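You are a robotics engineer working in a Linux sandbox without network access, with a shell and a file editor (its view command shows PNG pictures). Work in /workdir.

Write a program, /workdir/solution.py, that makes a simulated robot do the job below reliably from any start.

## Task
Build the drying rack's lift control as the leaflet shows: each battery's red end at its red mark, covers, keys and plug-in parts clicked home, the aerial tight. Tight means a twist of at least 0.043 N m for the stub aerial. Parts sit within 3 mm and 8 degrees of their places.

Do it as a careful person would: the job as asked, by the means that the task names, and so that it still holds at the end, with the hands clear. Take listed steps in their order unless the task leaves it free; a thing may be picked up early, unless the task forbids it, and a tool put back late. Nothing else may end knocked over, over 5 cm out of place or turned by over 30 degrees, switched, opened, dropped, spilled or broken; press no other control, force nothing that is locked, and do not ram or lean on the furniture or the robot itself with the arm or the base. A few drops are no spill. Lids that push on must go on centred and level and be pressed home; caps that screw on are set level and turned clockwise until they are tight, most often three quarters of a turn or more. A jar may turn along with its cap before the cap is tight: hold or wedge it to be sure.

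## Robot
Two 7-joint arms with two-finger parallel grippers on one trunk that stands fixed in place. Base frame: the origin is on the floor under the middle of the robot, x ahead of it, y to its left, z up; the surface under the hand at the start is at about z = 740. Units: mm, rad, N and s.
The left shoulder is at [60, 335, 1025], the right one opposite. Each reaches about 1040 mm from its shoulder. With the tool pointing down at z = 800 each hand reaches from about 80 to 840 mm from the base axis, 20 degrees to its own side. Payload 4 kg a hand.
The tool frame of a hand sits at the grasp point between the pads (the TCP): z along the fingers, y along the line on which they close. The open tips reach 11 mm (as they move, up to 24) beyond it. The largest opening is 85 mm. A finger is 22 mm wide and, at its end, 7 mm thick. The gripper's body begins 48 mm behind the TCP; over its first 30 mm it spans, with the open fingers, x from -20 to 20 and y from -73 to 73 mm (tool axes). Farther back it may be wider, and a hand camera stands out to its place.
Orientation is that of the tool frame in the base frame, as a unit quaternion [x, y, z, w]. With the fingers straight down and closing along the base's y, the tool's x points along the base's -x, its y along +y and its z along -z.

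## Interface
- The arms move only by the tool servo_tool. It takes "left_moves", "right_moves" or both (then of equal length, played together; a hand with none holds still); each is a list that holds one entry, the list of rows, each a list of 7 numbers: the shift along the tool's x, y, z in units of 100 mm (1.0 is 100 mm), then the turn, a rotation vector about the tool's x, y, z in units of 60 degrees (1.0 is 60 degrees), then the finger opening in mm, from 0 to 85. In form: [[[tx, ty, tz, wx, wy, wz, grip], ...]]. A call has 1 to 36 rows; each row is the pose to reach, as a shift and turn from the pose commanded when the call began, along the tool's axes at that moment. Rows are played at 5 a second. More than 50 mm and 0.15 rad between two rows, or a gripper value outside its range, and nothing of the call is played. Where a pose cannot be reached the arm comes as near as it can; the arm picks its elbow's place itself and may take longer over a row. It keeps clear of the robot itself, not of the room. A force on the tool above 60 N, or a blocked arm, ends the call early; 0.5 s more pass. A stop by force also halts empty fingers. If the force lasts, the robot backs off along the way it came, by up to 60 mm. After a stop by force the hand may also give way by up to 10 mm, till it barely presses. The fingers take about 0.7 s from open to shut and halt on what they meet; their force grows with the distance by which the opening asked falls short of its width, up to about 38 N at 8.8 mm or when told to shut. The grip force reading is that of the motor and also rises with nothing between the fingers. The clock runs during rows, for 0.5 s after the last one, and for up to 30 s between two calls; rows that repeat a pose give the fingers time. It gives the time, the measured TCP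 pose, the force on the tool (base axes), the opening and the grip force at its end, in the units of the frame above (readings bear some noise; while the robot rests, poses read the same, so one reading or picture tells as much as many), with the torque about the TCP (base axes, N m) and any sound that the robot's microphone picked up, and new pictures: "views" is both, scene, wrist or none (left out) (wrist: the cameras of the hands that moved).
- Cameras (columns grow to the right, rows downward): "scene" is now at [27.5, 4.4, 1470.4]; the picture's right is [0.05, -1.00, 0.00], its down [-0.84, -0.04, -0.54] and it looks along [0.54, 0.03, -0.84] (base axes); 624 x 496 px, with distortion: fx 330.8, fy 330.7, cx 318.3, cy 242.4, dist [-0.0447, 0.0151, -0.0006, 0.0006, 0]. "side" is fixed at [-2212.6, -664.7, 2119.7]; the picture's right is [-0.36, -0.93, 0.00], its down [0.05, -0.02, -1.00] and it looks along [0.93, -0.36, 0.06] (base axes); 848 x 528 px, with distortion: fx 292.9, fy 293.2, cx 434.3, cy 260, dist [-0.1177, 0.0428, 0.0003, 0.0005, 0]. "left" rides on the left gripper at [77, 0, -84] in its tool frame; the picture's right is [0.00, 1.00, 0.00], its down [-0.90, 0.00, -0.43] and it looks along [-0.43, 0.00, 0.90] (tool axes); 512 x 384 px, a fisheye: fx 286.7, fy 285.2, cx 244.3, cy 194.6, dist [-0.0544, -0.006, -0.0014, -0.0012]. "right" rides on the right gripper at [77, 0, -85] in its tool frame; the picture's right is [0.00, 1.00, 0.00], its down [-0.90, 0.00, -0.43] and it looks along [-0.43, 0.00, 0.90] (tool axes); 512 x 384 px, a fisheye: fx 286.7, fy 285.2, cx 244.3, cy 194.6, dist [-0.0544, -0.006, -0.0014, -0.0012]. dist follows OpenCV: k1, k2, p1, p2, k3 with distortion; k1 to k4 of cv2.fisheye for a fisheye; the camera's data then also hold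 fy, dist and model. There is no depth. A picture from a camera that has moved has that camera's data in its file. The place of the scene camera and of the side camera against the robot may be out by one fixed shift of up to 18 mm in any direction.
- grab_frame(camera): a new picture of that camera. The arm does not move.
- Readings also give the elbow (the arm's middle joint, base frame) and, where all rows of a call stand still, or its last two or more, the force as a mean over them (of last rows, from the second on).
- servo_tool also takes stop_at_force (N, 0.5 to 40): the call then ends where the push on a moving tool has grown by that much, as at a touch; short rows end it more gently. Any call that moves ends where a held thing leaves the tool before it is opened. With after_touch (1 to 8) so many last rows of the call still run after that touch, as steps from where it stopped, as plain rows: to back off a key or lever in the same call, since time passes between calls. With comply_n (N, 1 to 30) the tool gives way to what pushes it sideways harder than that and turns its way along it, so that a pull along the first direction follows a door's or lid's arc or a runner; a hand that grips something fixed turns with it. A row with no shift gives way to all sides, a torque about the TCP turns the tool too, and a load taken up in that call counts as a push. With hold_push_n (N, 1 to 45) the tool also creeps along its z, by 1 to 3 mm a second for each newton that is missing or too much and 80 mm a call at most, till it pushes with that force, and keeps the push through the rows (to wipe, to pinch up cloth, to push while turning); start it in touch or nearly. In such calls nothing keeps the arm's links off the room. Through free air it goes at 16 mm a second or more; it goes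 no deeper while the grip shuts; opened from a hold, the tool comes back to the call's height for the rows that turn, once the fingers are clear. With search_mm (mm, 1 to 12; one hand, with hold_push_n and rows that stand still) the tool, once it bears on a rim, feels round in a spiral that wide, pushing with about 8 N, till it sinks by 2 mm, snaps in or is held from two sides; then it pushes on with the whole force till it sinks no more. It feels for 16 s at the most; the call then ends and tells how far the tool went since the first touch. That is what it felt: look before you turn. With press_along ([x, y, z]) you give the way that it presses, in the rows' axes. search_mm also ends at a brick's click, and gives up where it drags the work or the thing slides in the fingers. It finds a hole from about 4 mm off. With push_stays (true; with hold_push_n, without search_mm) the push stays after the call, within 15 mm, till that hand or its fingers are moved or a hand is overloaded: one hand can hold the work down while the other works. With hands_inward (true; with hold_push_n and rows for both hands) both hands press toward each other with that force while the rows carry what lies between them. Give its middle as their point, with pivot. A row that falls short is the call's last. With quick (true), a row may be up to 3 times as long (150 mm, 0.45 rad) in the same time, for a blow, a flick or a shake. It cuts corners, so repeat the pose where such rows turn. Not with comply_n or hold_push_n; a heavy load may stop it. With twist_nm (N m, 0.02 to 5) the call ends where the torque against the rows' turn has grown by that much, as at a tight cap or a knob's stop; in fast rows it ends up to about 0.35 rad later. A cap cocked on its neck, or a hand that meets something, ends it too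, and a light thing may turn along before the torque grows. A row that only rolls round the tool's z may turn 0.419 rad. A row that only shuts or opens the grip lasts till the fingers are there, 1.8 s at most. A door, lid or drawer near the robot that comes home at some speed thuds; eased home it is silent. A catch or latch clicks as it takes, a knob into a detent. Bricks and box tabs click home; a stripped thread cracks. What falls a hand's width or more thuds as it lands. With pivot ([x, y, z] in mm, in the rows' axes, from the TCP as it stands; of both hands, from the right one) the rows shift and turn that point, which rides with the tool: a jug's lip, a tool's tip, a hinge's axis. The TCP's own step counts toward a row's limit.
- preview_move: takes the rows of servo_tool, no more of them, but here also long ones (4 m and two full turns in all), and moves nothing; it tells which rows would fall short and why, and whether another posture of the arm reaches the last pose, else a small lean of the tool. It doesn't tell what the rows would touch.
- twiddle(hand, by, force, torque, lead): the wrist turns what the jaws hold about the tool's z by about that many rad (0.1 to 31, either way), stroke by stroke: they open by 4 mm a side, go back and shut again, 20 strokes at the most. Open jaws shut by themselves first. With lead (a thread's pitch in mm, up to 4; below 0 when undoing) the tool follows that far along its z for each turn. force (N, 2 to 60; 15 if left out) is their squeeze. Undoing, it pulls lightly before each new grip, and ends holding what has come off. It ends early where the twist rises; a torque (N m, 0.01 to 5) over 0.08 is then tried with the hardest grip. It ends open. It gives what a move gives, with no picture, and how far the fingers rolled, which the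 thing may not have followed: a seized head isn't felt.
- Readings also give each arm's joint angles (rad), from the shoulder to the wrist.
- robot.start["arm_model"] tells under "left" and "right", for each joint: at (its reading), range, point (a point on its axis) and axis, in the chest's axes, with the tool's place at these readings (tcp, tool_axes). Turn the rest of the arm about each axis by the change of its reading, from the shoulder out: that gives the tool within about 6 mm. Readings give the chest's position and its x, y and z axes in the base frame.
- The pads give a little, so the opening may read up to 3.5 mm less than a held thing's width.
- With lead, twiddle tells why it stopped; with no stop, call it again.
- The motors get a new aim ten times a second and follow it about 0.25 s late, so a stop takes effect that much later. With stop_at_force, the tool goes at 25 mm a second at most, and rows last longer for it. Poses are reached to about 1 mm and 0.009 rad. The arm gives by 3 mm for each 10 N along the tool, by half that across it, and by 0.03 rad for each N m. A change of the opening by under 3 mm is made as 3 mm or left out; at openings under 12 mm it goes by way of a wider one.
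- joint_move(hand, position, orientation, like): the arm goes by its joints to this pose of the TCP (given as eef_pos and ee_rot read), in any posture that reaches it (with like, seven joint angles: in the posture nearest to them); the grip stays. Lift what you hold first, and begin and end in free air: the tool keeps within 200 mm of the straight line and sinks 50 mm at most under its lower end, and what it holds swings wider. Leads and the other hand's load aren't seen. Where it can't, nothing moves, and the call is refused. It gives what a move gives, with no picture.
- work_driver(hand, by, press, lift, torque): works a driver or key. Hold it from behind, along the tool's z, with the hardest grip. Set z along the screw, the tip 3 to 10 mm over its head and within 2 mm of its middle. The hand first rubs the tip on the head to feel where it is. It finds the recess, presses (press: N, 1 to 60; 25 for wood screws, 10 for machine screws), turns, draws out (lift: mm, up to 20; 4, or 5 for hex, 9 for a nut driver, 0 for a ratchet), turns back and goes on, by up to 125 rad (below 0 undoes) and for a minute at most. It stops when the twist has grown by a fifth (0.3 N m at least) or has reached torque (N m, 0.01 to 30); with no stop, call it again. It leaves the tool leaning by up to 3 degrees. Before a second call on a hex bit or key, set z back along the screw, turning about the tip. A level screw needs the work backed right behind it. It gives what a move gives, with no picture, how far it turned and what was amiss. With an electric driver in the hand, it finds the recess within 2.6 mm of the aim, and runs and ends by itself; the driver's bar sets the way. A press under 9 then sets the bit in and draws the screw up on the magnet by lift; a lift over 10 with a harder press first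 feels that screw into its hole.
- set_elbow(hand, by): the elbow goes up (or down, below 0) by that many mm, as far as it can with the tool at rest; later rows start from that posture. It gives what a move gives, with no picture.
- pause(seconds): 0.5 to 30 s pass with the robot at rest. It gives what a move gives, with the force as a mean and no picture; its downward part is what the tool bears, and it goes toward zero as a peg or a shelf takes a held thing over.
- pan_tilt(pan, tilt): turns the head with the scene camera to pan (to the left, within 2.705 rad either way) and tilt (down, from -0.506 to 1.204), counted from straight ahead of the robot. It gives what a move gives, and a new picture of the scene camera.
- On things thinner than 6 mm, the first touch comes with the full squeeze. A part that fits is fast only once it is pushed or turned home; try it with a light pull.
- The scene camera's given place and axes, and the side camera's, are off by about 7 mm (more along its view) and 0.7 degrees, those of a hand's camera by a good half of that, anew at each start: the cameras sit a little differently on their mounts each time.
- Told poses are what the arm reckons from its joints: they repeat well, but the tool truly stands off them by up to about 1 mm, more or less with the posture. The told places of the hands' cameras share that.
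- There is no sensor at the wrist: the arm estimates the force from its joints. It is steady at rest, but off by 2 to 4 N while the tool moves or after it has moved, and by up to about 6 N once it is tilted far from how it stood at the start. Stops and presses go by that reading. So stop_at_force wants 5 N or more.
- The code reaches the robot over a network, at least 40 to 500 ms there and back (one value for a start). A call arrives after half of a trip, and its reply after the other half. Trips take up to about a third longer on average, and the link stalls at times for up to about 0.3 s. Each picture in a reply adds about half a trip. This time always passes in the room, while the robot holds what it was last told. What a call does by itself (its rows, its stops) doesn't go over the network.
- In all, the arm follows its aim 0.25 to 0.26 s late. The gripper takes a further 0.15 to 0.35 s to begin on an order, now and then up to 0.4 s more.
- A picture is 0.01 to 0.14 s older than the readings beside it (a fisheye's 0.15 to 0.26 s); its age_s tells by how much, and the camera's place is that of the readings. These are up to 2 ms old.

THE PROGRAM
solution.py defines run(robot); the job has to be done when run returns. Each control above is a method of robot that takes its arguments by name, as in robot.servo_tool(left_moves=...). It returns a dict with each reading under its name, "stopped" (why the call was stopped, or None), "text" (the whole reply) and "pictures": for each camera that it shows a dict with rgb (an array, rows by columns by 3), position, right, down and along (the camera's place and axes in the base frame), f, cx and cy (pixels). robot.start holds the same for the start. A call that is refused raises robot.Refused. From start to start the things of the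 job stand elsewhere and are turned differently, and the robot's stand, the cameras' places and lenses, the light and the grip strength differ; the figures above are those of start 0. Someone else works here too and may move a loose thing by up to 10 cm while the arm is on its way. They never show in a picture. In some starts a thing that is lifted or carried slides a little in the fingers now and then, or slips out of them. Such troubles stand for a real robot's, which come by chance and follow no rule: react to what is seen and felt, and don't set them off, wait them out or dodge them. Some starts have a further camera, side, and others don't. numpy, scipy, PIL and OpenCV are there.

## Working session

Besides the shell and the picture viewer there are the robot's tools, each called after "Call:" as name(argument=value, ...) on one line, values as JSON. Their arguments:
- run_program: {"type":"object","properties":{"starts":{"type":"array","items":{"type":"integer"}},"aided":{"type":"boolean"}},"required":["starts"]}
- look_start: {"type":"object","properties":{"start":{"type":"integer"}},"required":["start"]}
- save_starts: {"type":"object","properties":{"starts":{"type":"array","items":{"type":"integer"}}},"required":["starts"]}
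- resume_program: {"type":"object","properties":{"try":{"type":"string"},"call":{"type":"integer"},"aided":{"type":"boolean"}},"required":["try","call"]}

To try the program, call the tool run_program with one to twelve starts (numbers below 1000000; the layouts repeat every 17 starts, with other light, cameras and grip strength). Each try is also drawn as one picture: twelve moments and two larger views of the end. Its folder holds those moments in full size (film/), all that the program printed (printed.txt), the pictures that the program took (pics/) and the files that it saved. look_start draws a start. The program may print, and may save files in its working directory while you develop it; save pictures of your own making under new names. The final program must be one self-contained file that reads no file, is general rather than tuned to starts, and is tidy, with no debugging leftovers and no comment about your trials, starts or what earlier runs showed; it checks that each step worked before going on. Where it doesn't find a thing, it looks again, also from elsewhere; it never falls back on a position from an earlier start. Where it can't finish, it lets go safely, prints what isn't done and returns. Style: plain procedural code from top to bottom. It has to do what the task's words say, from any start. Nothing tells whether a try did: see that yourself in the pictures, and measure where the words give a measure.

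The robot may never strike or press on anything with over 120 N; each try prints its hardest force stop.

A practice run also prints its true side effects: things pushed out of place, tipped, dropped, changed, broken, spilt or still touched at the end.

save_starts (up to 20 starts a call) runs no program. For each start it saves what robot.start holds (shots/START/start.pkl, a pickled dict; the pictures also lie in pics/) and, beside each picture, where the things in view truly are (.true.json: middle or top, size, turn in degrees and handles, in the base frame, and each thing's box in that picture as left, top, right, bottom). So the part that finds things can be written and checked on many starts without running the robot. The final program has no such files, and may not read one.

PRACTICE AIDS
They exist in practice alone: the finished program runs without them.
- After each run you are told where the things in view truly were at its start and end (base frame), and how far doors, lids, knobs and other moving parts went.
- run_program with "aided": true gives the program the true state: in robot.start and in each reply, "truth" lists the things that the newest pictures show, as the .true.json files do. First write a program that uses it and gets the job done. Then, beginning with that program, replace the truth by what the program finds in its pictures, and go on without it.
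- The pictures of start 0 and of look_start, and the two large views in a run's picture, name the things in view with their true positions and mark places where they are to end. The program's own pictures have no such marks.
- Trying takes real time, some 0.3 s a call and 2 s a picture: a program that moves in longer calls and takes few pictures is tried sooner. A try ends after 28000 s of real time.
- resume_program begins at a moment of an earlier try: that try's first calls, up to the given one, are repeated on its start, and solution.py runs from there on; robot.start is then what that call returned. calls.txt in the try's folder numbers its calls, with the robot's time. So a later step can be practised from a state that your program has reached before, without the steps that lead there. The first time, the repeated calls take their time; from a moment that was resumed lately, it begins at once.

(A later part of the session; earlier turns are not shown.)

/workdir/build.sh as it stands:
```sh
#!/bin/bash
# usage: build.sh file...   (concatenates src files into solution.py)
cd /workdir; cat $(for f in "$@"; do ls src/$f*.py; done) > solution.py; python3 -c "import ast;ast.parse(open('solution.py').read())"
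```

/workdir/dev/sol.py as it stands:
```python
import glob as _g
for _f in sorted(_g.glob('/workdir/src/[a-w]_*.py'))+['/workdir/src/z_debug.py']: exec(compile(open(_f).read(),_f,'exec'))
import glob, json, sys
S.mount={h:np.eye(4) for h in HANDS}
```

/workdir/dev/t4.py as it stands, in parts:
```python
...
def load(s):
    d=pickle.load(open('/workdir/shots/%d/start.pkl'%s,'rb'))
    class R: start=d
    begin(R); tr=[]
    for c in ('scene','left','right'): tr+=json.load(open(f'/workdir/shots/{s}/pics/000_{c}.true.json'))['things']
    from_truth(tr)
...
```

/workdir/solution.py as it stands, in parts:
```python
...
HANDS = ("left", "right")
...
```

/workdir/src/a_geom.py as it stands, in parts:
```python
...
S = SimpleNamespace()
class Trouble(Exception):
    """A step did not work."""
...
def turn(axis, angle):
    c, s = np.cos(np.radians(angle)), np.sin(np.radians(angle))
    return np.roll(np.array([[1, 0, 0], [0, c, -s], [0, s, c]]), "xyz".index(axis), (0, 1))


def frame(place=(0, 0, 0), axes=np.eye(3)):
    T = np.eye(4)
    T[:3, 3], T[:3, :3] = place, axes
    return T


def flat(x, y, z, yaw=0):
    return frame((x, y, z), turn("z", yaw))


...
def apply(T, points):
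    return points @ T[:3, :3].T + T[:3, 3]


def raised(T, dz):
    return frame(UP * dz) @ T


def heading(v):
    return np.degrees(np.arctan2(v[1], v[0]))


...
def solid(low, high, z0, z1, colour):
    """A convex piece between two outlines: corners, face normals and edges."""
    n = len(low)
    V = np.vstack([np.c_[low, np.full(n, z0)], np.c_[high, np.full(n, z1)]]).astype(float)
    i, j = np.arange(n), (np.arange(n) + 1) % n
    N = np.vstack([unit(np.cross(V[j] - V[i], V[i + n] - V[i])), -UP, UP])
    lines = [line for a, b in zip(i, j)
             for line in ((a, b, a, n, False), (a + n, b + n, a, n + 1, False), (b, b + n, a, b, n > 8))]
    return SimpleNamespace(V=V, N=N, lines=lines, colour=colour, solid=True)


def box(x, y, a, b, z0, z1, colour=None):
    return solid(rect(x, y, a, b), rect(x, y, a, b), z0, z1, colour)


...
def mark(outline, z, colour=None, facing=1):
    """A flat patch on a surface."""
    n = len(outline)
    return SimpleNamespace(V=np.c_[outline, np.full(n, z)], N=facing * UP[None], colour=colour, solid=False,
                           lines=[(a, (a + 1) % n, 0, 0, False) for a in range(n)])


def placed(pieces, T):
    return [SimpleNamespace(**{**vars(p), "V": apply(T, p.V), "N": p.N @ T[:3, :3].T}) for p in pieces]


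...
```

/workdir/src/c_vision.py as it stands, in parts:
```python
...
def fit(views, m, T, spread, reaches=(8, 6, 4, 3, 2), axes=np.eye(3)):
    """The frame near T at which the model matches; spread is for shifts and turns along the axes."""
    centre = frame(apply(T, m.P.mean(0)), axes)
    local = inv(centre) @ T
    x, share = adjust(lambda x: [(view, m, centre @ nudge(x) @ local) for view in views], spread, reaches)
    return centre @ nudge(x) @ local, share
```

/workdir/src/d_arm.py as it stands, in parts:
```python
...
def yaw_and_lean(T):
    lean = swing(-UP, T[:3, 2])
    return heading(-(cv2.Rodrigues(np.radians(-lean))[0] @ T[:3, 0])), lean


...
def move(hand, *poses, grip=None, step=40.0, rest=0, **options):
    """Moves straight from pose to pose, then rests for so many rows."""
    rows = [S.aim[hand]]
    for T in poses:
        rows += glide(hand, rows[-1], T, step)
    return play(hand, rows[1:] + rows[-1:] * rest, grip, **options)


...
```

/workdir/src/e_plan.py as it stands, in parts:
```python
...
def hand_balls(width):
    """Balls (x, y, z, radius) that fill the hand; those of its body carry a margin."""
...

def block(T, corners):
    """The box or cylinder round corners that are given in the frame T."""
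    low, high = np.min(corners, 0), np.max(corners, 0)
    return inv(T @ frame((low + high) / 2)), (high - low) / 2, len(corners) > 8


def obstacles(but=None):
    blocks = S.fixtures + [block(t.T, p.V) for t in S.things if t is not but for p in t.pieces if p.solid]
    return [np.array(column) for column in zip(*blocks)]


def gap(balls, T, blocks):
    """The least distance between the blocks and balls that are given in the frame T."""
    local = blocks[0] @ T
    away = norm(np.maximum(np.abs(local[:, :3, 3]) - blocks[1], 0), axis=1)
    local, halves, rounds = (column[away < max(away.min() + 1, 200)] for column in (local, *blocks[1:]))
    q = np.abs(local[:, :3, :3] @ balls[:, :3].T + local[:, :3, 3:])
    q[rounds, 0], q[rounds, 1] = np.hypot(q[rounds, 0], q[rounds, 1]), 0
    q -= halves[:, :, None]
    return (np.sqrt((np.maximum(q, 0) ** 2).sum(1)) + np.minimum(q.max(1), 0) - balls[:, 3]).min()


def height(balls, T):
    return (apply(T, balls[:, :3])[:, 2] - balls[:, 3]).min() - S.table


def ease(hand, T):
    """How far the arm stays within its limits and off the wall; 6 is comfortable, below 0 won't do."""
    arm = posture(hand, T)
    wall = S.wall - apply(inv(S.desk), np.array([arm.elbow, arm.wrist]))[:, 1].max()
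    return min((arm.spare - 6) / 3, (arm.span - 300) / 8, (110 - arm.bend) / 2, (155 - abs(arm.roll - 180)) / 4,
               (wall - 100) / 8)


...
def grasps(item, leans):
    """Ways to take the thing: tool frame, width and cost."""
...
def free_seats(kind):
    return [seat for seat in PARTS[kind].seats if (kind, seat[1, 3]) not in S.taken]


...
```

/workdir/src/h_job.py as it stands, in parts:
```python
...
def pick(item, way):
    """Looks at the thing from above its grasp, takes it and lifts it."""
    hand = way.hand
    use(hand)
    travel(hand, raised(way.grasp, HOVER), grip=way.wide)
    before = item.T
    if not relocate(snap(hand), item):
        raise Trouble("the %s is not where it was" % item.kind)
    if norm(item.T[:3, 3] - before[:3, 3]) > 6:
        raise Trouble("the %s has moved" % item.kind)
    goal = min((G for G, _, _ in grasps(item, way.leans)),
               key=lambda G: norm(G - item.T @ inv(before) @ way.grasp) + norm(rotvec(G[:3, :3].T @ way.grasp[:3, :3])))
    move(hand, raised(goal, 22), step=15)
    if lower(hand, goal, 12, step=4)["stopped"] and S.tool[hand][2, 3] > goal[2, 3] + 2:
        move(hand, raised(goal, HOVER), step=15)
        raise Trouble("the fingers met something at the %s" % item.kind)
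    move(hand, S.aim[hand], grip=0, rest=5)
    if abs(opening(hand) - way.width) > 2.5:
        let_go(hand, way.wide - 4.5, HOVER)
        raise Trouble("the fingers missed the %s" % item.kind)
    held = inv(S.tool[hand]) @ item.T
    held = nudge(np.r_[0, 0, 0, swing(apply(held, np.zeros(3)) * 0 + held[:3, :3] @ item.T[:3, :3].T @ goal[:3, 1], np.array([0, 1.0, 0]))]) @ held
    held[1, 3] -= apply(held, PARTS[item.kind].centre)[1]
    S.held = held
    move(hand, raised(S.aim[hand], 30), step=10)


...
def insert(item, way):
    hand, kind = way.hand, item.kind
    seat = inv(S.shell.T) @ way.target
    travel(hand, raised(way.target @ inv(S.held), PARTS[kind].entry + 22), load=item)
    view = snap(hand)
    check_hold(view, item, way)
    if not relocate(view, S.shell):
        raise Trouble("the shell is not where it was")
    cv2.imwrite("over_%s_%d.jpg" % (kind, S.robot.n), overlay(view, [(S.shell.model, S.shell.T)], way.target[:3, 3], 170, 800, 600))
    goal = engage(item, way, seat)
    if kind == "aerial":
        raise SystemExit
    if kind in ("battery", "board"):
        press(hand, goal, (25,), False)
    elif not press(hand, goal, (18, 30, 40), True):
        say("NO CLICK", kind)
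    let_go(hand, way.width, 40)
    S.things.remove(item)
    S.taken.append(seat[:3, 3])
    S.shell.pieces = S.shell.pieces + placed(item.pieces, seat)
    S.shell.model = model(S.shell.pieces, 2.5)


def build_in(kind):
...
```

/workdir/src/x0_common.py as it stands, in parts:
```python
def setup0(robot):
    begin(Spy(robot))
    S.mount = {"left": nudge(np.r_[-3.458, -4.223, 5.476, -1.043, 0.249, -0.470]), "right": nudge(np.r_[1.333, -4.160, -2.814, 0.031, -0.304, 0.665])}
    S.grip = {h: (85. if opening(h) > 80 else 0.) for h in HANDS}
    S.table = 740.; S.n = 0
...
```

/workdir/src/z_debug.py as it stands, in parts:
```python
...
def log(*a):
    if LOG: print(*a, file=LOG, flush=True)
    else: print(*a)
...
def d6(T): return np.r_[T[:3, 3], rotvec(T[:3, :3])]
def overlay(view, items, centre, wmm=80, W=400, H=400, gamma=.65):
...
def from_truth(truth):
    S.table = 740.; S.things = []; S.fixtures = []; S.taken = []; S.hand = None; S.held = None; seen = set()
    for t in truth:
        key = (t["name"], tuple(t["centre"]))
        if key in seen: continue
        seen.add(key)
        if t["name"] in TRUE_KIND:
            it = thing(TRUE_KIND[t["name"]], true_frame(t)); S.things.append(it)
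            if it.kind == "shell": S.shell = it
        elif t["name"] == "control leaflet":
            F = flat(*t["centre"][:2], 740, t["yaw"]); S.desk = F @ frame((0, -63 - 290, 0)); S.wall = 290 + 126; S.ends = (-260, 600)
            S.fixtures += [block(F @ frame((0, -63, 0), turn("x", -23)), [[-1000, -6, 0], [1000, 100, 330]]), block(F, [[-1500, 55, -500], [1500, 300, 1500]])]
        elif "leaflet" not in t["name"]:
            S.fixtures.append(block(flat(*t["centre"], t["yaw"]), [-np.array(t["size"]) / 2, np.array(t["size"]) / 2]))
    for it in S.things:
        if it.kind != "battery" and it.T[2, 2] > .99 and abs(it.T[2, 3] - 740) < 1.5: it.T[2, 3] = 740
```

```bash
cd /workdir; python3 - <<'E'
p='src/a_geom.py'; s=open(p).read()
s=s.replace('''    return SimpleNamespace(V=V, N=N, lines=lines, colour=colour, solid=True)''','''    return SimpleNamespace(V=V, N=N, lines=lines, colour=colour, solid=True, round=n > 8,
                           middle=frame((V.min(0) + V.max(0)) / 2), halves=np.ptp(V, axis=0) / 2)''')
s=s.replace('''colour=colour, solid=False,
                           lines=''','''colour=colour, solid=False,
                           middle=np.eye(4), lines=''')
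s=s.replace('''    return [SimpleNamespace(**{**vars(p), "V": apply(T, p.V), "N": p.N @ T[:3, :3].T}) for p in pieces]''','''    return [SimpleNamespace(**{**vars(p), "V": apply(T, p.V), "N": p.N @ T[:3, :3].T, "middle": T @ p.middle})
            for p in pieces]''')
open(p,'w').write(s)
p='src/e_plan.py'; s=open(p).read()
a=s.index("def block("); b=s.index("def gap(")
s=s[:a]+'''def obstacles(but=None):
    """All that stands about, as boxes and cylinders: their inverse frames, half sizes and roundness."""
    pieces = S.fixtures + [p for t in S.things if t is not but for p in placed(t.pieces, t.T) if p.solid]
    return inv([p.middle for p in pieces]), np.array([p.halves for p in pieces]), np.array([p.round for p in pieces])


'''+s[b:]
open(p,'w').write(s)
p='src/z_debug.py'; s=open(p).read()
s=s.replace('''S.fixtures += [block(F @ frame((0, -63, 0), turn("x", -23)), [[-1000, -6, 0], [1000, 100, 330]]), block(F, [[-1500, 55, -500], [1500, 300, 1500]])]''','''S.fixtures += placed([box(0, 47, 2000, 106, 0, 330)], F @ frame((0, -63, 0), turn("x", -23))) + placed([box(0, 205, 3000, 300, -500, 1500)], F)''')
s=s.replace('''S.fixtures.append(block(flat(*t["centre"], t["yaw"]), [-np.array(t["size"]) / 2, np.array(t["size"]) / 2]))''','''S.fixtures += placed([box(0, 0, *t["size"][:2], -t["size"][2] / 2, t["size"][2] / 2)], flat(*t["centre"], t["yaw"]))''')
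open(p,'w').write(s)
E
cd dev; python3 t4.py $(seq 0 16) 2>&1 | grep -v "^   \(battery\|board\|buzzer\|cover\|plate\|wheel\) \['. c[0-9]\{1,2\} lean0" | cut -c1-170
```

```text
start 0
   battery ['l c13 lean10 0.0s gap -0.6']
   radio ['r c10 lean20 0.0s gap 0.8']
   cover ['r c10 lean10 0.0s gap 8.3']
   aerial ['r c3 lean9 0.3s gap 41.7', 'r c12 lean44 0.2s gap 18.0', 'l c3 lean0 0.1s gap 3.7']
   green ['l c27 lean35 0.2s gap 44.7', 'l c5 lean0 0.1s gap 2.1']
   yellow ['r c11 lean35 0.2s gap 17.5', 'r c4 lean0 0.1s gap 2.1']
   red ['r c6 lean18 0.4s gap 27.4', 'r c9 lean35 0.2s gap 18.5', 'r c6 lean0 0.1s gap 1.2']
   blue ['r c9 lean35 0.1s gap 32.3', 'r c4 lean0 0.1s gap 2.1']
start 1
   battery ['l c6 lean10 0.0s gap 2.8']
   board ['l c9 lean10 0.0s gap 1.6']
   radio ['l c9 lean20 0.0s gap 0.8']
   aerial ['l c5 lean9 0.4s gap 28.6', 'r c10 lean44 0.2s gap 4.2', 'l c3 lean0 0.1s gap 3.7']
   green ['r c11 lean35 0.2s gap 4.6', 'r c5 lean0 0.1s gap 2.1']
   yellow ['r c3 lean0 0.4s gap 28.6', 'r c8 lean35 0.2s gap 29.9', 'r c4 lean0 0.1s gap 2.1']
   red ['r c10 lean35 0.2s gap 32.9', 'r c6 lean0 0.1s gap 1.2']
   blue ['NONE 0.1s']
start 2
   radio ['r c9 lean20 0.0s gap 0.8']
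   cover ['r c10 lean10 0.0s gap 4.2']
   aerial ['l c17 lean44 0.2s gap 58.6', 'r c3 lean0 0.1s gap 3.7']
   green ['l c5 lean0 0.4s gap 30.9', 'r c17 lean45 0.2s gap 10.7', 'r c5 lean0 0.1s gap 2.1']
   yellow ['r c3 lean0 0.4s gap 36.5', 'r c18 lean45 0.2s gap 7.4', 'r c4 lean0 0.1s gap 2.1']
   red ['NONE 0.1s']
   blue ['l c16 lean35 0.2s gap 69.0', 'r c5 lean0 0.1s gap 2.1']
start 3
   battery ['l c9 lean20 0.0s gap 2.8']
   battery ['l c18 lean20 0.0s gap 0.3']
   radio ['l c9 lean20 0.0s gap 0.8']
   aerial ['r c13 lean44 0.2s gap 11.8', 'r c3 lean0 0.1s gap 3.7']
   green ['r c20 lean35 0.2s gap 5.9', 'r c5 lean0 0.1s gap 2.1']
   yellow ['r c11 lean45 0.2s gap 7.9', 'r c5 lean0 0.1s gap 2.1']
   red ['r c11 lean45 0.2s gap 7.4', 'r c6 lean0 0.1s gap 1.2']
   blue ['r c16 lean45 0.1s gap 55.7', 'r c4 lean0 0.1s gap 2.1']
start 4
   battery ['l c12 lean10 0.0s gap 2.8']
   battery ['NONE 0.0s']
   buzzer ['l c6 lean10 0.1s gap 2.2']
   radio ['l c9 lean0 0.0s gap -0.7']
   cover ['r c10 lean10 0.0s gap 8.3']
   aerial ['r c11 lean44 0.2s gap 22.8', 'r c3 lean0 0.1s gap 3.7']
   green ['r c10 lean35 0.1s gap 23.4', 'r c4 lean0 0.1s gap 2.1']
   yellow ['r c20 lean35 0.1s gap 23.4', 'r c4 lean0 0.1s gap 2.1']
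   red ['r c10 lean35 0.2s gap 34.0', 'r c6 lean0 0.1s gap 1.2']
   blue ['r c10 lean35 0.1s gap 24.0', 'r c4 lean0 0.1s gap 2.1']
start 5
   radio ['l c10 lean0 0.0s gap -0.6']
   aerial ['r c12 lean44 0.2s gap 5.7', 'r c2 lean0 0.1s gap 3.7']
   green ['r c9 lean35 0.1s gap 43.5', 'r c4 lean0 0.1s gap 2.1']
   yellow ['r c15 lean35 0.1s gap 37.9', 'r c4 lean0 0.1s gap 2.1']
   red ['r c9 lean35 0.2s gap 43.5', 'r c6 lean0 0.1s gap 1.2']
   blue ['r c9 lean35 0.1s gap 43.5', 'r c4 lean0 0.1s gap 2.1']
start 6
   radio ['l c9 lean0 0.0s gap -0.6']
   cover ['l c9 lean10 0.0s gap 8.3']
   aerial ['r c5 lean9 0.3s gap 38.6', 'r c10 lean44 0.2s gap 4.5', 'l c3 lean0 0.1s gap 3.7']
   green ['r c11 lean35 0.2s gap 4.4', 'l c5 lean0 0.1s gap 2.1']
   yellow ['r c5 lean0 0.3s gap 64.6', 'r c9 lean35 0.1s gap 4.4', 'r c4 lean0 0.1s gap 2.1']
   red ['r c4 lean0 0.3s gap 51.2', 'r c11 lean35 0.2s gap 4.4', 'r c6 lean0 0.1s gap 1.2']
   blue ['r c3 lean0 0.4s gap 60.6', 'r c9 lean35 0.1s gap 28.8', 'r c5 lean0 0.1s gap 2.1']
start 7
   radio ['l c8 lean20 0.0s gap 0.8']
   cover ['l c10 lean10 0.0s gap 4.2']
   aerial ['r c10 lean44 0.2s gap 19.5', 'l c3 lean0 0.1s gap 3.7']
   green ['r c12 lean35 0.1s gap 13.0', 'l c5 lean0 0.1s gap 2.1']
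   yellow ['r c11 lean35 0.1s gap 18.8', 'l c5 lean0 0.1s gap 2.1']
   red ['r c10 lean35 0.2s gap 18.8', 'l c7 lean0 0.1s gap 1.2']
   blue ['r c11 lean35 0.1s gap 69.6', 'l c5 lean0 0.1s gap 2.1']
start 8
   battery ['l c5 lean10 0.0s gap 2.8']
   battery ['r c18 lean20 0.0s gap -0.5']
   radio ['l c9 lean0 0.0s gap -0.6']
   cover ['r c10 lean10 0.0s gap 8.3']
   aerial ['l c15 lean54 0.2s gap 12.6', 'l c2 lean0 0.1s gap 3.7']
   wheel ['r c5 lean10 0.1s gap 4.7']
   green ['r c12 lean45 0.1s gap 35.1', 'r c4 lean0 0.1s gap 2.1']
   yellow ['r c8 lean18 0.3s gap 37.4', 'r c10 lean35 0.2s gap 6.8', 'r c4 lean0 0.1s gap 2.1']
   red ['r c10 lean35 0.2s gap 52.2', 'r c6 lean0 0.1s gap 1.2']
   blue ['r c13 lean35 0.2s gap 28.7', 'r c4 lean0 0.1s gap 2.1']
start 9
   battery ['l c18 lean20 0.0s gap 0.3']
   buzzer ['l c6 lean10 0.1s gap 2.2']
   radio ['l c10 lean10 0.0s gap -0.6']
   cover ['l c15 lean20 0.0s gap 4.2']
   aerial ['l c17 lean44 0.2s gap 20.7', 'l c2 lean0 0.1s gap 3.7']
   wheel ['l c7 lean20 0.1s gap 4.7']
   green ['r c12 lean35 0.1s gap 62.3', 'l c5 lean0 0.1s gap 2.1']
   yellow ['l c11 lean45 0.2s gap 71.3', 'l c4 lean0 0.1s gap 2.1']
   red ['l c4 lean0 0.4s gap 60.9', 'r c14 lean35 0.2s gap 62.3', 'l c7 lean0 0.1s gap 1.2']
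   blue ['r c13 lean35 0.1s gap 62.3', 'l c5 lean0 0.1s gap 2.1']
start 10
   battery ['l c5 lean10 0.0s gap 2.8']
   board ['l c28 lean20 0.0s gap 1.6']
   radio ['l c9 lean0 0.0s gap -0.6']
   cover ['l c9 lean10 0.0s gap 4.2']
   aerial ['r c11 lean44 0.2s gap 49.3', 'l c3 lean0 0.1s gap 3.7']
   wheel ['l c8 lean20 0.1s gap 4.7']
   green ['r c12 lean35 0.2s gap 55.0', 'l c5 lean0 0.1s gap 2.1']
   yellow ['l c17 lean45 0.2s gap 66.4', 'l c4 lean0 0.1s gap 2.1']
   red ['l c10 lean35 0.3s gap 32.0', 'r c20 lean35 0.2s gap 98.5', 'l c7 lean0 0.1s gap 1.2']
   blue ['r c11 lean35 0.1s gap 99.2', 'l c5 lean0 0.1s gap 2.1']
start 11
   battery ['NONE 0.1s']
   radio ['r c8 lean20 0.0s gap 0.8']
   aerial ['r c9 lean44 0.2s gap 30.2', 'r c2 lean0 0.1s gap 3.7']
   green ['l c15 lean35 0.2s gap 61.4', 'r c5 lean0 0.1s gap 2.1']
   yellow ['r c6 lean18 0.4s gap 35.4', 'r c13 lean35 0.2s gap 30.6', 'r c4 lean0 0.1s gap 2.1']
   red ['r c9 lean35 0.2s gap 30.1', 'r c6 lean0 0.1s gap 1.2']
   blue ['r c9 lean35 0.1s gap 31.5', 'r c4 lean0 0.1s gap 2.1']
start 12
   battery ['r c17 lean20 0.0s gap 2.8']
   battery ['NONE 0.0s']
   board ['NONE 4.0s']
   buzzer ['r c24 lean20 0.0s gap 1.9']
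   radio ['l c11 lean35 0.1s gap 17.8', 'l c17 lean20 0.0s gap -1.5']
   cover ['r c13 lean20 0.0s gap 4.2']
   plate ['NONE 4.9s']
   aerial ['r c10 lean44 0.2s gap 26.9', 'r c6 lean10 0.2s gap 3.7']
   wheel ['r c6 lean20 0.1s gap 4.7']
   green ['r c9 lean35 0.2s gap 45.3', 'r c6 lean10 0.1s gap 2.1']
   yellow ['r c9 lean35 0.1s gap 83.6', 'r c6 lean10 0.1s gap 2.1']
   red ['NONE 20.7s']
   blue ['r c4 lean0 0.4s gap 83.4', 'r c9 lean35 0.2s gap 83.6', 'r c18 lean20 0.1s gap 2.1']
start 13
   battery ['l c13 lean20 0.0s gap 0.3']
   radio ['l c8 lean20 0.0s gap 0.8']
   cover ['l c8 lean10 0.0s gap 8.3']
   aerial ['r c11 lean44 0.2s gap 10.6', 'l c3 lean0 0.1s gap 3.7']
   green ['r c5 lean0 0.4s gap 37.6', 'l c25 lean45 0.2s gap 51.3', 'l c4 lean0 0.1s gap 2.1']
   yellow ['r c10 lean35 0.2s gap 27.9', 'r c5 lean0 0.1s gap 2.1']
   red ['r c9 lean35 0.2s gap 27.9', 'l c7 lean0 0.1s gap 1.2']
   blue ['NONE 0.1s']
start 14
   radio ['l c9 lean0 0.0s gap -0.7']
   cover ['r c11 lean10 0.0s gap 4.2']
   aerial ['r c10 lean44 0.2s gap 13.1', 'r c3 lean0 0.1s gap 3.7']
   green ['r c3 lean0 0.4s gap 44.2', 'r c12 lean35 0.2s gap 13.3', 'r c4 lean0 0.1s gap 2.1']
   yellow ['l c4 lean0 0.4s gap 19.7', 'r c11 lean35 0.2s gap 24.2', 'r c4 lean0 0.1s gap 2.1']
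   red ['r c10 lean35 0.2s gap 13.3', 'r c6 lean0 0.1s gap 1.2']
   blue ['r c12 lean35 0.2s gap 9.8', 'r c4 lean0 0.1s gap 2.1']
start 15
   battery ['l c9 lean10 0.0s gap 2.8']
   battery ['l c25 lean48 0.1s gap 27.9', 'l c11 lean10 0.0s gap -0.6']
   radio ['l c9 lean0 0.0s gap -0.6']
   cover ['r c10 lean10 0.0s gap 4.2']
   aerial ['r c4 lean9 0.3s gap 47.5', 'r c10 lean44 0.2s gap 10.5', 'l c3 lean0 0.1s gap 3.7']
   wheel ['r c7 lean10 0.1s gap 4.7']
   green ['r c10 lean35 0.2s gap 15.1', 'l c6 lean0 0.1s gap 2.1']
   yellow ['r c11 lean35 0.1s gap 10.4', 'l c5 lean0 0.1s gap 2.1']
   red ['r c11 lean35 0.2s gap 15.1', 'l c7 lean10 0.1s gap 2.1']
   blue ['r c10 lean35 0.1s gap 68.4', 'l c6 lean0 0.1s gap 2.1']
start 16
   battery ['l c14 lean20 0.0s gap -0.5']
   board ['l c9 lean10 0.0s gap 1.6']
   buzzer ['l c5 lean10 0.1s gap 2.2']
   radio ['l c10 lean10 0.0s gap -0.3']
   cover ['l c11 lean20 0.0s gap 8.2']
   aerial ['l c4 lean9 0.4s gap 30.0', 'r c10 lean44 0.2s gap 5.5', 'l c3 lean0 0.2s gap 3.7']
   green ['r c9 lean35 0.2s gap 5.7', 'r c5 lean0 0.1s gap 2.1']
   yellow ['r c9 lean35 0.1s gap 5.7', 'r c4 lean0 0.1s gap 2.1']
   red ['l c4 lean0 0.5s gap 31.4', 'l c14 lean35 0.2s gap 42.3', 'l c6 lean0 0.1s gap 1.2']
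   blue ['r c11 lean35 0.2s gap 33.3', 'r c4 lean0 0.1s gap 2.1']
```

```bash
cd /workdir/dev; cat > t5.py <<'E'
from t4 import *
for s,kind in ((1,'blue'),(2,'red'),(4,'battery'),(11,'battery'),(12,'battery'),(13,'blue'),(12,'red'),(12,'board')):
    load(s)
    for item in [t for t in S.things if t.kind==kind]:
        print(s,kind,item.T[:3,3],'desk',apply(inv(S.desk),item.T[:3,3]),'axis',heading(item.T[:3,2])-heading(S.desk[:3,0]), 'shell',S.shell.T[:3,3],heading(S.shell.T[:3,0]))
        B=obstacles(item); out=[]
        for G,w,c in grasps(item,(0,-18,18,-35,35,-48,48)):
            out.append((max(min(ease(h,G),ease(h,raised(G,45))) for h in HANDS),gap(hand_balls(w+6),G,B),height(hand_balls(w),G),norm(yaw_and_lean(G)[1])))
        out=np.array(out); k=np.argsort(-np.minimum(out[:,0],out[:,1]))[:3]; print(out[k].tolist() and np.round(out[k],1).tolist())
E
python3 t5.py
```

```text
1 blue [805.26 -75.31 748.  ] desk [293.14 290.74   8.  ] axis 172.0 shell [527.  60. 740.] -45.0
[[12.5, -5.3, 11.6, 48.0], [6.2, -5.3, 11.6, 48.0], [26.7, -7.9, 11.6, 35.0]]
2 red [847.64 -75.1  748.  ] desk [308.12 369.64   8.  ] axis -113.0 shell [535. -33. 740.] -47.0
[[23.0, -56.2, 2.6, 48.0], [4.9, -56.2, 2.6, 48.0], [5.6, -56.2, 11.6, 48.0]]
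4 battery [523. 158. 751.] desk [-86.27 304.92  11.  ] axis 8.0 shell [616.   8. 740.] -46.0
[[3.2, 2.2, 8.6, 18.0], [3.2, 2.2, 8.6, 18.0], [4.7, 2.2, 8.6, 35.0]]
4 battery [550. 193. 751.] desk [-91.92 348.76  11.  ] axis 8.0 shell [616.   8. 740.] -46.0
[[-0.8, 2.2, 8.6, 35.0], [-0.8, 2.2, 8.6, 35.0], [-2.3, 2.2, 8.6, 18.0]]
11 battery [390. 141. 747.] desk [-253.85  199.56    7.  ] axis -94.0 shell [547. -41. 740.] -51.0
[[19.1, 37.3, 4.6, 18.0], [14.6, 28.4, 4.6, 0.0], [12.1, 37.3, 4.6, 18.0]]
11 battery [485. 218. 747.] desk [-241.12  321.18    7.  ] axis 84.0 shell [547. -41. 740.] -51.0
[[15.6, -33.5, 4.6, 35.0], [15.6, -33.5, 4.6, 35.0], [20.0, -34.0, 4.6, 48.0]]
12 battery [530. 245. 747.] desk [-228.4   372.09    7.  ] axis -85.0 shell [672.  44. 740.] -39.0
[[16.8, 26.4, 4.6, 35.0], [8.8, 15.2, 4.6, 35.0], [8.7, 16.2, 4.6, 48.0]]
12 battery [641. 202. 747.] desk [-119.5   420.18    7.  ] axis 155.0 shell [672.  44. 740.] -39.0
[[-1.5, 11.2, 4.6, 48.0], [-1.5, -1.2, 4.6, 48.0], [-2.9, 10.1, 4.6, 35.0]]
13 blue [856.82 -25.15 748.  ] desk [293.43 312.46   8.  ] axis -86.0 shell [562.  95. 740.] -45.0
[[13.5, -13.3, 11.6, 48.0], [16.8, -13.3, 11.6, 48.0], [14.8, -15.9, 11.6, 35.0]]
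12 red [ 673.52 -169.91  748.  ] desk [266.17  80.49   8.  ] axis -59.0 shell [672.  44. 740.] -39.0
[[25.0, 35.7, 2.6, 48.0], [24.7, 37.5, 11.6, 48.0], [21.8, 30.6, 2.6, 0.0]]
12 board [428.   102.   747.65] desk [-99.7   99.15   7.65] axis 45.0 shell [672.  44. 740.] -39.0
[[14.0, 7.6, 8.4, 48.0], [16.8, 6.8, 8.4, 35.0], [11.5, 6.8, 8.4, 35.0]]
```

Call:
look_start(start=12)

```text
clock: 0.0
left_eef_pos: [418.5, 189.3, 1080.7]
left_ee_rot: [0.0, 1.0, 0.0, -0.001]
left_contact_force: [0.0, 0.0, 0.0]
left_moment: [0.0, 0.0, 0.0]
left_grip_width: 85.2
left_finger_force: 0.1
left_joint angles: [-0.497, 0.44, -1.307, 1.52, 0.422, 1.506, 2.328]
left_elbow: [208.0, 422.1, 1408.0]
right_eef_pos: [501.7, -208.1, 1020.3]
right_ee_rot: [0.0, 1.0, 0.0, 0.001]
right_contact_force: [0.0, 0.0, 0.0]
right_moment: [0.0, 0.0, 0.0]
right_grip_width: 85.2
right_finger_force: 0.0
right_joint angles: [-0.358, 0.592, -1.073, 1.445, 0.52, 1.407, 2.417]
right_elbow: [271.9, -419.0, 1377.2]
chest position: [0.1, -0.1, 1025.0]
chest axes: [[1.0, 0.0, 0.0], [0.0, 1.0, 0.0], [0.0, 0.0, 1.0]]
pictures: runs/012_start12/pics/000_scene.png, runs/012_start12/pics/000_right.png, runs/012_start12/pics/000_left.png
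```

```bash
cd /workdir/dev; python3 - <<'E'
import cv2,numpy as np,json
for s in (12,2):
    a=[cv2.imread(f'/workdir/shots/{s}/pics/000_{c}.png') for c in ('left','right')]
    cv2.imwrite(f'/workdir/pics/v{s}.png',cv2.resize(np.hstack(a),None,fx=1.5,fy=1.5,interpolation=cv2.INTER_CUBIC))
for s in range(17):
    L={}
    for c in ('scene','left','right'):
        for t in json.load(open(f'/workdir/shots/{s}/pics/000_{c}.true.json'))['things']:
            if 'leaflet' in t['name']: L[t['name']]=(t['centre'],t['size'],t['yaw'])
    print(s,L)
a=cv2.imread('/workdir/pics/v12.png');b=cv2.imread('/workdir/pics/v2.png');cv2.imwrite('/workdir/pics/v.png',np.vstack([a,b]))
E
```

```text
0 {'control leaflet': ([678.0, 140.0, 887.0], [420.0, 126.0, 293.0], -45.0)}
1 {'control leaflet': ([642.0, 176.0, 887.0], [420.0, 126.0, 293.0], -45.0)}
2 {'control leaflet': ([618.0, 131.0, 887.0], [420.0, 126.0, 293.0], -45.0)}
3 {}
4 {}
5 {'control leaflet': ([636.0, 120.0, 887.0], [420.0, 126.0, 293.0], -45.0)}
6 {'control leaflet': ([710.0, 178.0, 887.0], [420.0, 126.0, 293.0], -46.0)}
7 {}
8 {'control leaflet': ([726.0, 165.0, 887.0], [420.0, 126.0, 293.0], -46.0)}
9 {'control leaflet': ([749.0, 282.0, 887.0], [420.0, 126.0, 293.0], -45.0)}
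10 {'control leaflet': ([710.0, 243.0, 887.0], [420.0, 126.0, 293.0], -44.0)}
11 {'control leaflet': ([678.0, 70.0, 887.0], [420.0, 126.0, 293.0], -45.0)}
12 {}
13 {'control leaflet': ([678.0, 211.0, 887.0], [420.0, 126.0, 293.0], -45.0)}
14 {'control leaflet': ([708.0, 119.0, 887.0], [420.0, 126.0, 293.0], -44.0)}
15 {}
16 {'control leaflet': ([717.0, 171.0, 887.0], [420.0, 126.0, 293.0], -46.0)}
```

View /workdir/pics/v.png

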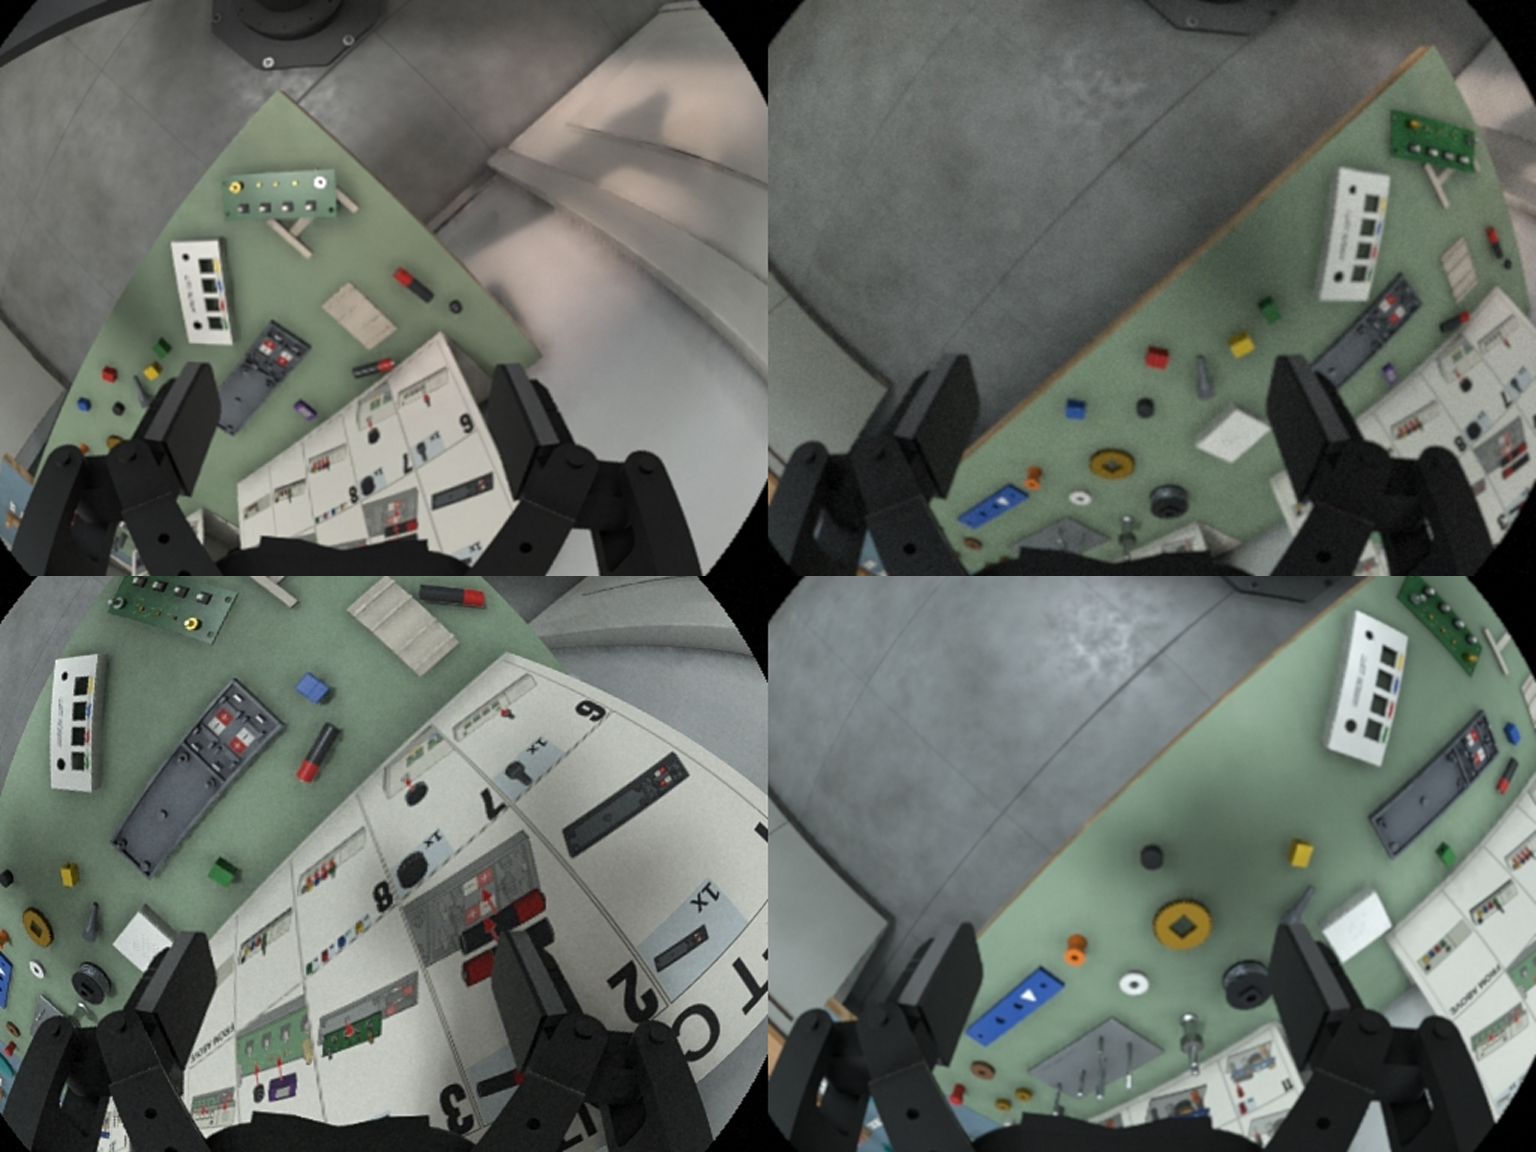

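```bash
cd /workdir; python3 - <<'E'
p='src/h_job.py'; s=open(p).read()
a=s.index("    held = inv(S.tool[hand]) @ item.T\n"); b=s.index("    move(hand, raised(S.aim[hand], 30), step=10)")
s=s[:a]+'''    S.held = frame((inv(S.tool[hand]) @ goal)[:3, 3] * [1, 0, 1]) @ inv(goal) @ item.T
'''+s[b:]
s=s.replace("    S.taken.append(seat[:3, 3])\n","    S.taken.append((kind, seat[1, 3]))\n")
s=s.replace("    seat = inv(S.shell.T) @ way.target\n","    seat = min(free_seats(kind), key=lambda seat: norm(S.shell.T @ seat - way.target))\n")
s=s.replace('''    if kind == "aerial":
        raise SystemExit
    if kind in''','''    if kind == "aerial":
        screw(hand, goal)
    elif kind in''')
open(p,'w').write(s)
E
cat > src/x2_exp.py <<'E'

def relocate(view, item):
    T, share = fit([view], item.model, item.T, [3, 3, .6, .2, .2, 3])
    log("relocate", item.kind, d6(inv(item.T) @ T), share)
    if item.kind != "shell": cv2.imwrite("see_%s_%d.jpg" % (item.kind, S.robot.n), overlay(view, [(item.model, T)], T[:3, 3], max(70, PARTS[item.kind].size.max() * 1.4), 500, 400))
    item.T = T
    return share > 0.25

def screw(hand, goal):
    raise Trouble("stop here")

def run(robot):
    setup0(robot); from_truth(robot.start["truth"])
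    for kind in ("battery", "battery", "board", "buzzer", "radio", "cover", "plate", "aerial"):
        build_in(kind)
E
./build.sh a_ b_ c_ d_ e_ h_ z_ x0 x2
```

```text
(no output)
```

Call:
run_program(starts=[0], aided=true)

```text
start 0: the program crashed; ended at 120 s after 59 calls; force stops 0; side effects: none; picture: runs/013_start0/film.png
truly, at the start (base frame, mm): control back shell middle [583.0, 55.0, 748.0], turned -52.0 degrees; battery middle [371.0, 180.0, 747.0], turned 112.0 degrees; battery middle [501.0, 151.0, 747.0], turned 48.0 degrees; circuit board middle [327.0, 49.0, 753.0], turned -59.0 degrees; radio module middle [442.0, -130.0, 745.0], turned -6.0 degrees; buzzer middle [385.0, -53.0, 745.0], turned 7.0 degrees; control face plate middle [486.0, -63.0, 749.0], turned -39.0 degrees; battery cover middle [743.0, -134.0, 749.0], turned 75.0 degrees; dimmer wheel middle [598.0, -154.0, 747.0], turned 104.0 degrees; stub aerial middle [642.0, -104.0, 748.0], turned 97.0 degrees; green key cap middle [455.0, 63.0, 748.0], turned 70.0 degrees; red key cap middle [715.0, -35.0, 748.0], turned 31.0 degrees; blue key cap middle [541.0, -172.0, 748.0], turned -97.0 degrees; yellow key cap middle [564.0, -251.0, 748.0], turned -38.0 degrees; control leaflet middle [678.0, 140.0, 887.0], turned -45.0 degrees; battery rest middle [444.0, 189.0, 743.0], turned -45.0 degrees
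truly, at the end (base frame, mm): control back shell middle [583.0, 55.0, 748.0], turned -51.0 degrees; battery middle [532.0, 98.0, 755.0], turned 129.0 degrees; battery middle [552.0, 113.0, 755.0], turned -51.0 degrees; circuit board middle [604.0, 27.0, 763.0], turned -51.0 degrees; radio module middle [442.0, -130.0, 745.0], turned -6.0 degrees; buzzer middle [627.0, 18.0, 758.0], turned 99.0 degrees; control face plate middle [486.0, -63.0, 749.0], turned -39.0 degrees; battery cover middle [743.0, -134.0, 749.0], turned 75.0 degrees; dimmer wheel middle [598.0, -154.0, 747.0], turned 104.0 degrees; stub aerial middle [642.0, -104.0, 748.0], turned 97.0 degrees; green key cap middle [455.0, 63.0, 748.0], turned 70.0 degrees; red key cap middle [715.0, -35.0, 748.0], turned 31.0 degrees; blue key cap middle [541.0, -172.0, 748.0], turned -97.0 degrees; yellow key cap middle [564.0, -251.0, 748.0], turned -38.0 degrees; control leaflet middle [678.0, 140.0, 887.0], turned -45.0 degrees; battery rest middle [444.0, 189.0, 743.0], turned -45.0 degrees
battery ('left', True, np.float64(3.5), array([371.  , 180.  , 768.98]), np.float64(112.0), array([ 0.,  0., -0.]), array([532.82,  98.92, 755.  , -96.18,  46.91,  96.18])) 0.0
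battery ('left', True, np.float64(12.3), array([498.16, 147.85, 769.98]), np.float64(-132.0), array([ 7.43, -6.69,  0.  ]), array([552.24, 115.31, 753.74,  40.32,  83.68, -40.07])) 0.0
board ('left', True, np.float64(6.8), array([327.  ,  49.  , 761.82]), np.float64(121.0), array([ 0., -0.,  0.]), array([605.36,  28.86, 747.67,   0.27,   0.39, -51.14])) 0.0
buzzer ('left', True, np.float64(3.2), array([385.  , -53.  , 766.92]), np.float64(67.0), array([ 0., -0.,  0.]), array([626.88,  19.39, 751.2 ,   0.56,  -0.24,  99.25])) 0.1
radio ('right', True, np.float64(10.0), array([ 450.31, -130.87,  768.25]), np.float64(174.00000000000003), array([ 2.09, 19.89, -0.  ]), array([608.71,  41.35, 752.24,   0.23,   0.53, -50.79])) 0.0
Traceback (most recent call last):
  File "solution.py", line 957, in run
    build_in(kind)
    ~~~~~~~~^^^^^^
  File "solution.py", line 768, in build_in
    pick(item, way)
    ~~~~^^^^^^^^^^^
  File "solution.py", line 668, in pick
    use(hand)
    ~~~^^^^^^
  File "solution.py", line 641, in use
    park("left" if hand == "right" else "right")
    ~~~~^^^^^^^^^^^^^^^^^^^^^^^^^^^^^^^^^^^^^^^^
  File "solution.py", line 634, in park
    travel(hand, min(homes, key=lambda T: worry(ease(hand, T)) + (T[0, 3] - side * T[1, 3]) / 40
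    ~~~~~~^^^^^^^^^^^^^^^^^^^^^^^^^^^^^^^^^^^^^^^^^^^^^^^^^^^^^^^^^^^^^^^^^^^^^^^^^^^^^^^^^^^^^^
  File "solution.py", line 622, in travel
    raise Trouble("no free way for the %s hand" % hand)
<run_path>.Trouble: no free way for the left hand
```

```bash
cd /workdir; cut -c1-200 runs/013_start0/log.txt | grep -v "^  #" ; tail -5 runs/013_start0/log.txt | cut -c1-250
```

```text
battery ('left', True, np.float64(3.5), array([371.  , 180.  , 768.98]), np.float64(112.0), array([ 0.,  0., -0.]), array([532.82,  98.92, 755.  , -96.18,  46.91,  96.18])) 0.0
relocate battery [ 0.64 -0.12 -0.11  1.58  0.   -0.  ] 0.6070048
hold battery [-0.39  0.79  0.09 -0.01 -0.17  0.19] [-0.46  0.79  0.09] 0.5725586
relocate shell [-0.94  1.01 -1.67 -0.    0.36  0.55] 0.63098794
engage battery [0. 0.] [ 0.87 -0.44  5.14] False
engage battery [-0.25  0.  ] [ 0.57 -0.64  5.04] False
engage battery [-0.25  0.25] [ 0.67 -0.04  4.84] False
press 25 [ 0.57 -0.64  0.34] False
battery ('left', True, np.float64(12.3), array([498.16, 147.85, 769.98]), np.float64(-132.0), array([ 7.43, -6.69,  0.  ]), array([552.24, 115.31, 753.74,  40.32,  83.68, -40.07])) 0.0
relocate battery [ 0.34  0.58 -0.4  -1.17 -0.04  0.  ] 0.6904735
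hold battery [ 0.53  0.24  0.13  0.01  0.71 -0.11] [0.82 0.23 0.12] 0.5202277
relocate shell [-0.26 -0.01 -0.38  0.07  0.09  0.31] 0.613345
engage battery [0. 0.] [-0.03  0.03  4.8 ] False
press 25 [ 0.97 -0.07  0.6 ] False
board ('left', True, np.float64(6.8), array([327.  ,  49.  , 761.82]), np.float64(121.0), array([ 0., -0.,  0.]), array([605.36,  28.86, 747.67,   0.27,   0.39, -51.14])) 0.0
relocate board [ 0.65  0.37  0.01 -0.05  0.2   0.03] 0.6554524
hold board [ 0.04  0.49  0.73 -0.08 -0.64 -0.07] [-0.18  0.52  0.73] 0.62325627
relocate shell [-0.08 -2.05  0.74  0.04  0.07  0.39] 0.6244562
engage board [0. 0.] [ 0.02 -0.64  0.71] False
press 25 [ 0.82 -0.64  0.81] False
buzzer ('left', True, np.float64(3.2), array([385.  , -53.  , 766.92]), np.float64(67.0), array([ 0., -0.,  0.]), array([626.88,  19.39, 751.2 ,   0.56,  -0.24,  99.25])) 0.1
relocate buzzer [-0.36  0.13 -0.06  0.01 -0.01  0.04] 0.618907
hold buzzer [ 0.24  0.42  0.1   0.02 -0.08  0.  ] [0.21 0.42 0.1 ] 0.3209506
relocate shell [ 0.47 -0.19  0.83 -0.14  0.04 -0.04] 0.48654705
engage buzzer [0. 0.] [ 1.08 -0.66  2.29] False
press 18 [ 0.78 -0.36  0.99] True
radio ('right', True, np.float64(10.0), array([ 450.31, -130.87,  768.25]), np.float64(174.00000000000003), array([ 2.09, 19.89, -0.  ]), array([608.71,  41.35, 752.24,   0.23,   0.53, -50.79])) 0.0
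  #57 servo l 15 {'stop_at_force': 18} [628.2, 18.7, 778.9] F [0.5, 0.7, 0.8] g 13.7 el [391, 167, 1227] q7 -0.176 heard: snap stopped in row 9 (left hand): the force on the tool changed by as much as was asked; the commanded pose now lies on the row
press 18 [ 0.78 -0.36  0.99] True
  #58 servo l 4  [627.5, 18.6, 778.7] F [-0.4, 0.6, -0.5] g 18.7 el [391, 167, 1228] q7 -0.176
  #59 servo l 4  [627.9, 18.5, 818.6] F [1.4, 0.3, 0.0] g 18.7 el [382, 172, 1245] q7 -0.173
radio ('right', True, np.float64(10.0), array([ 450.31, -130.87,  768.25]), np.float64(174.00000000000003), array([ 2.09, 19.89, -0.  ]), array([608.71,  41.35, 752.24,   0.23,   0.53, -50.79])) 0.0
```

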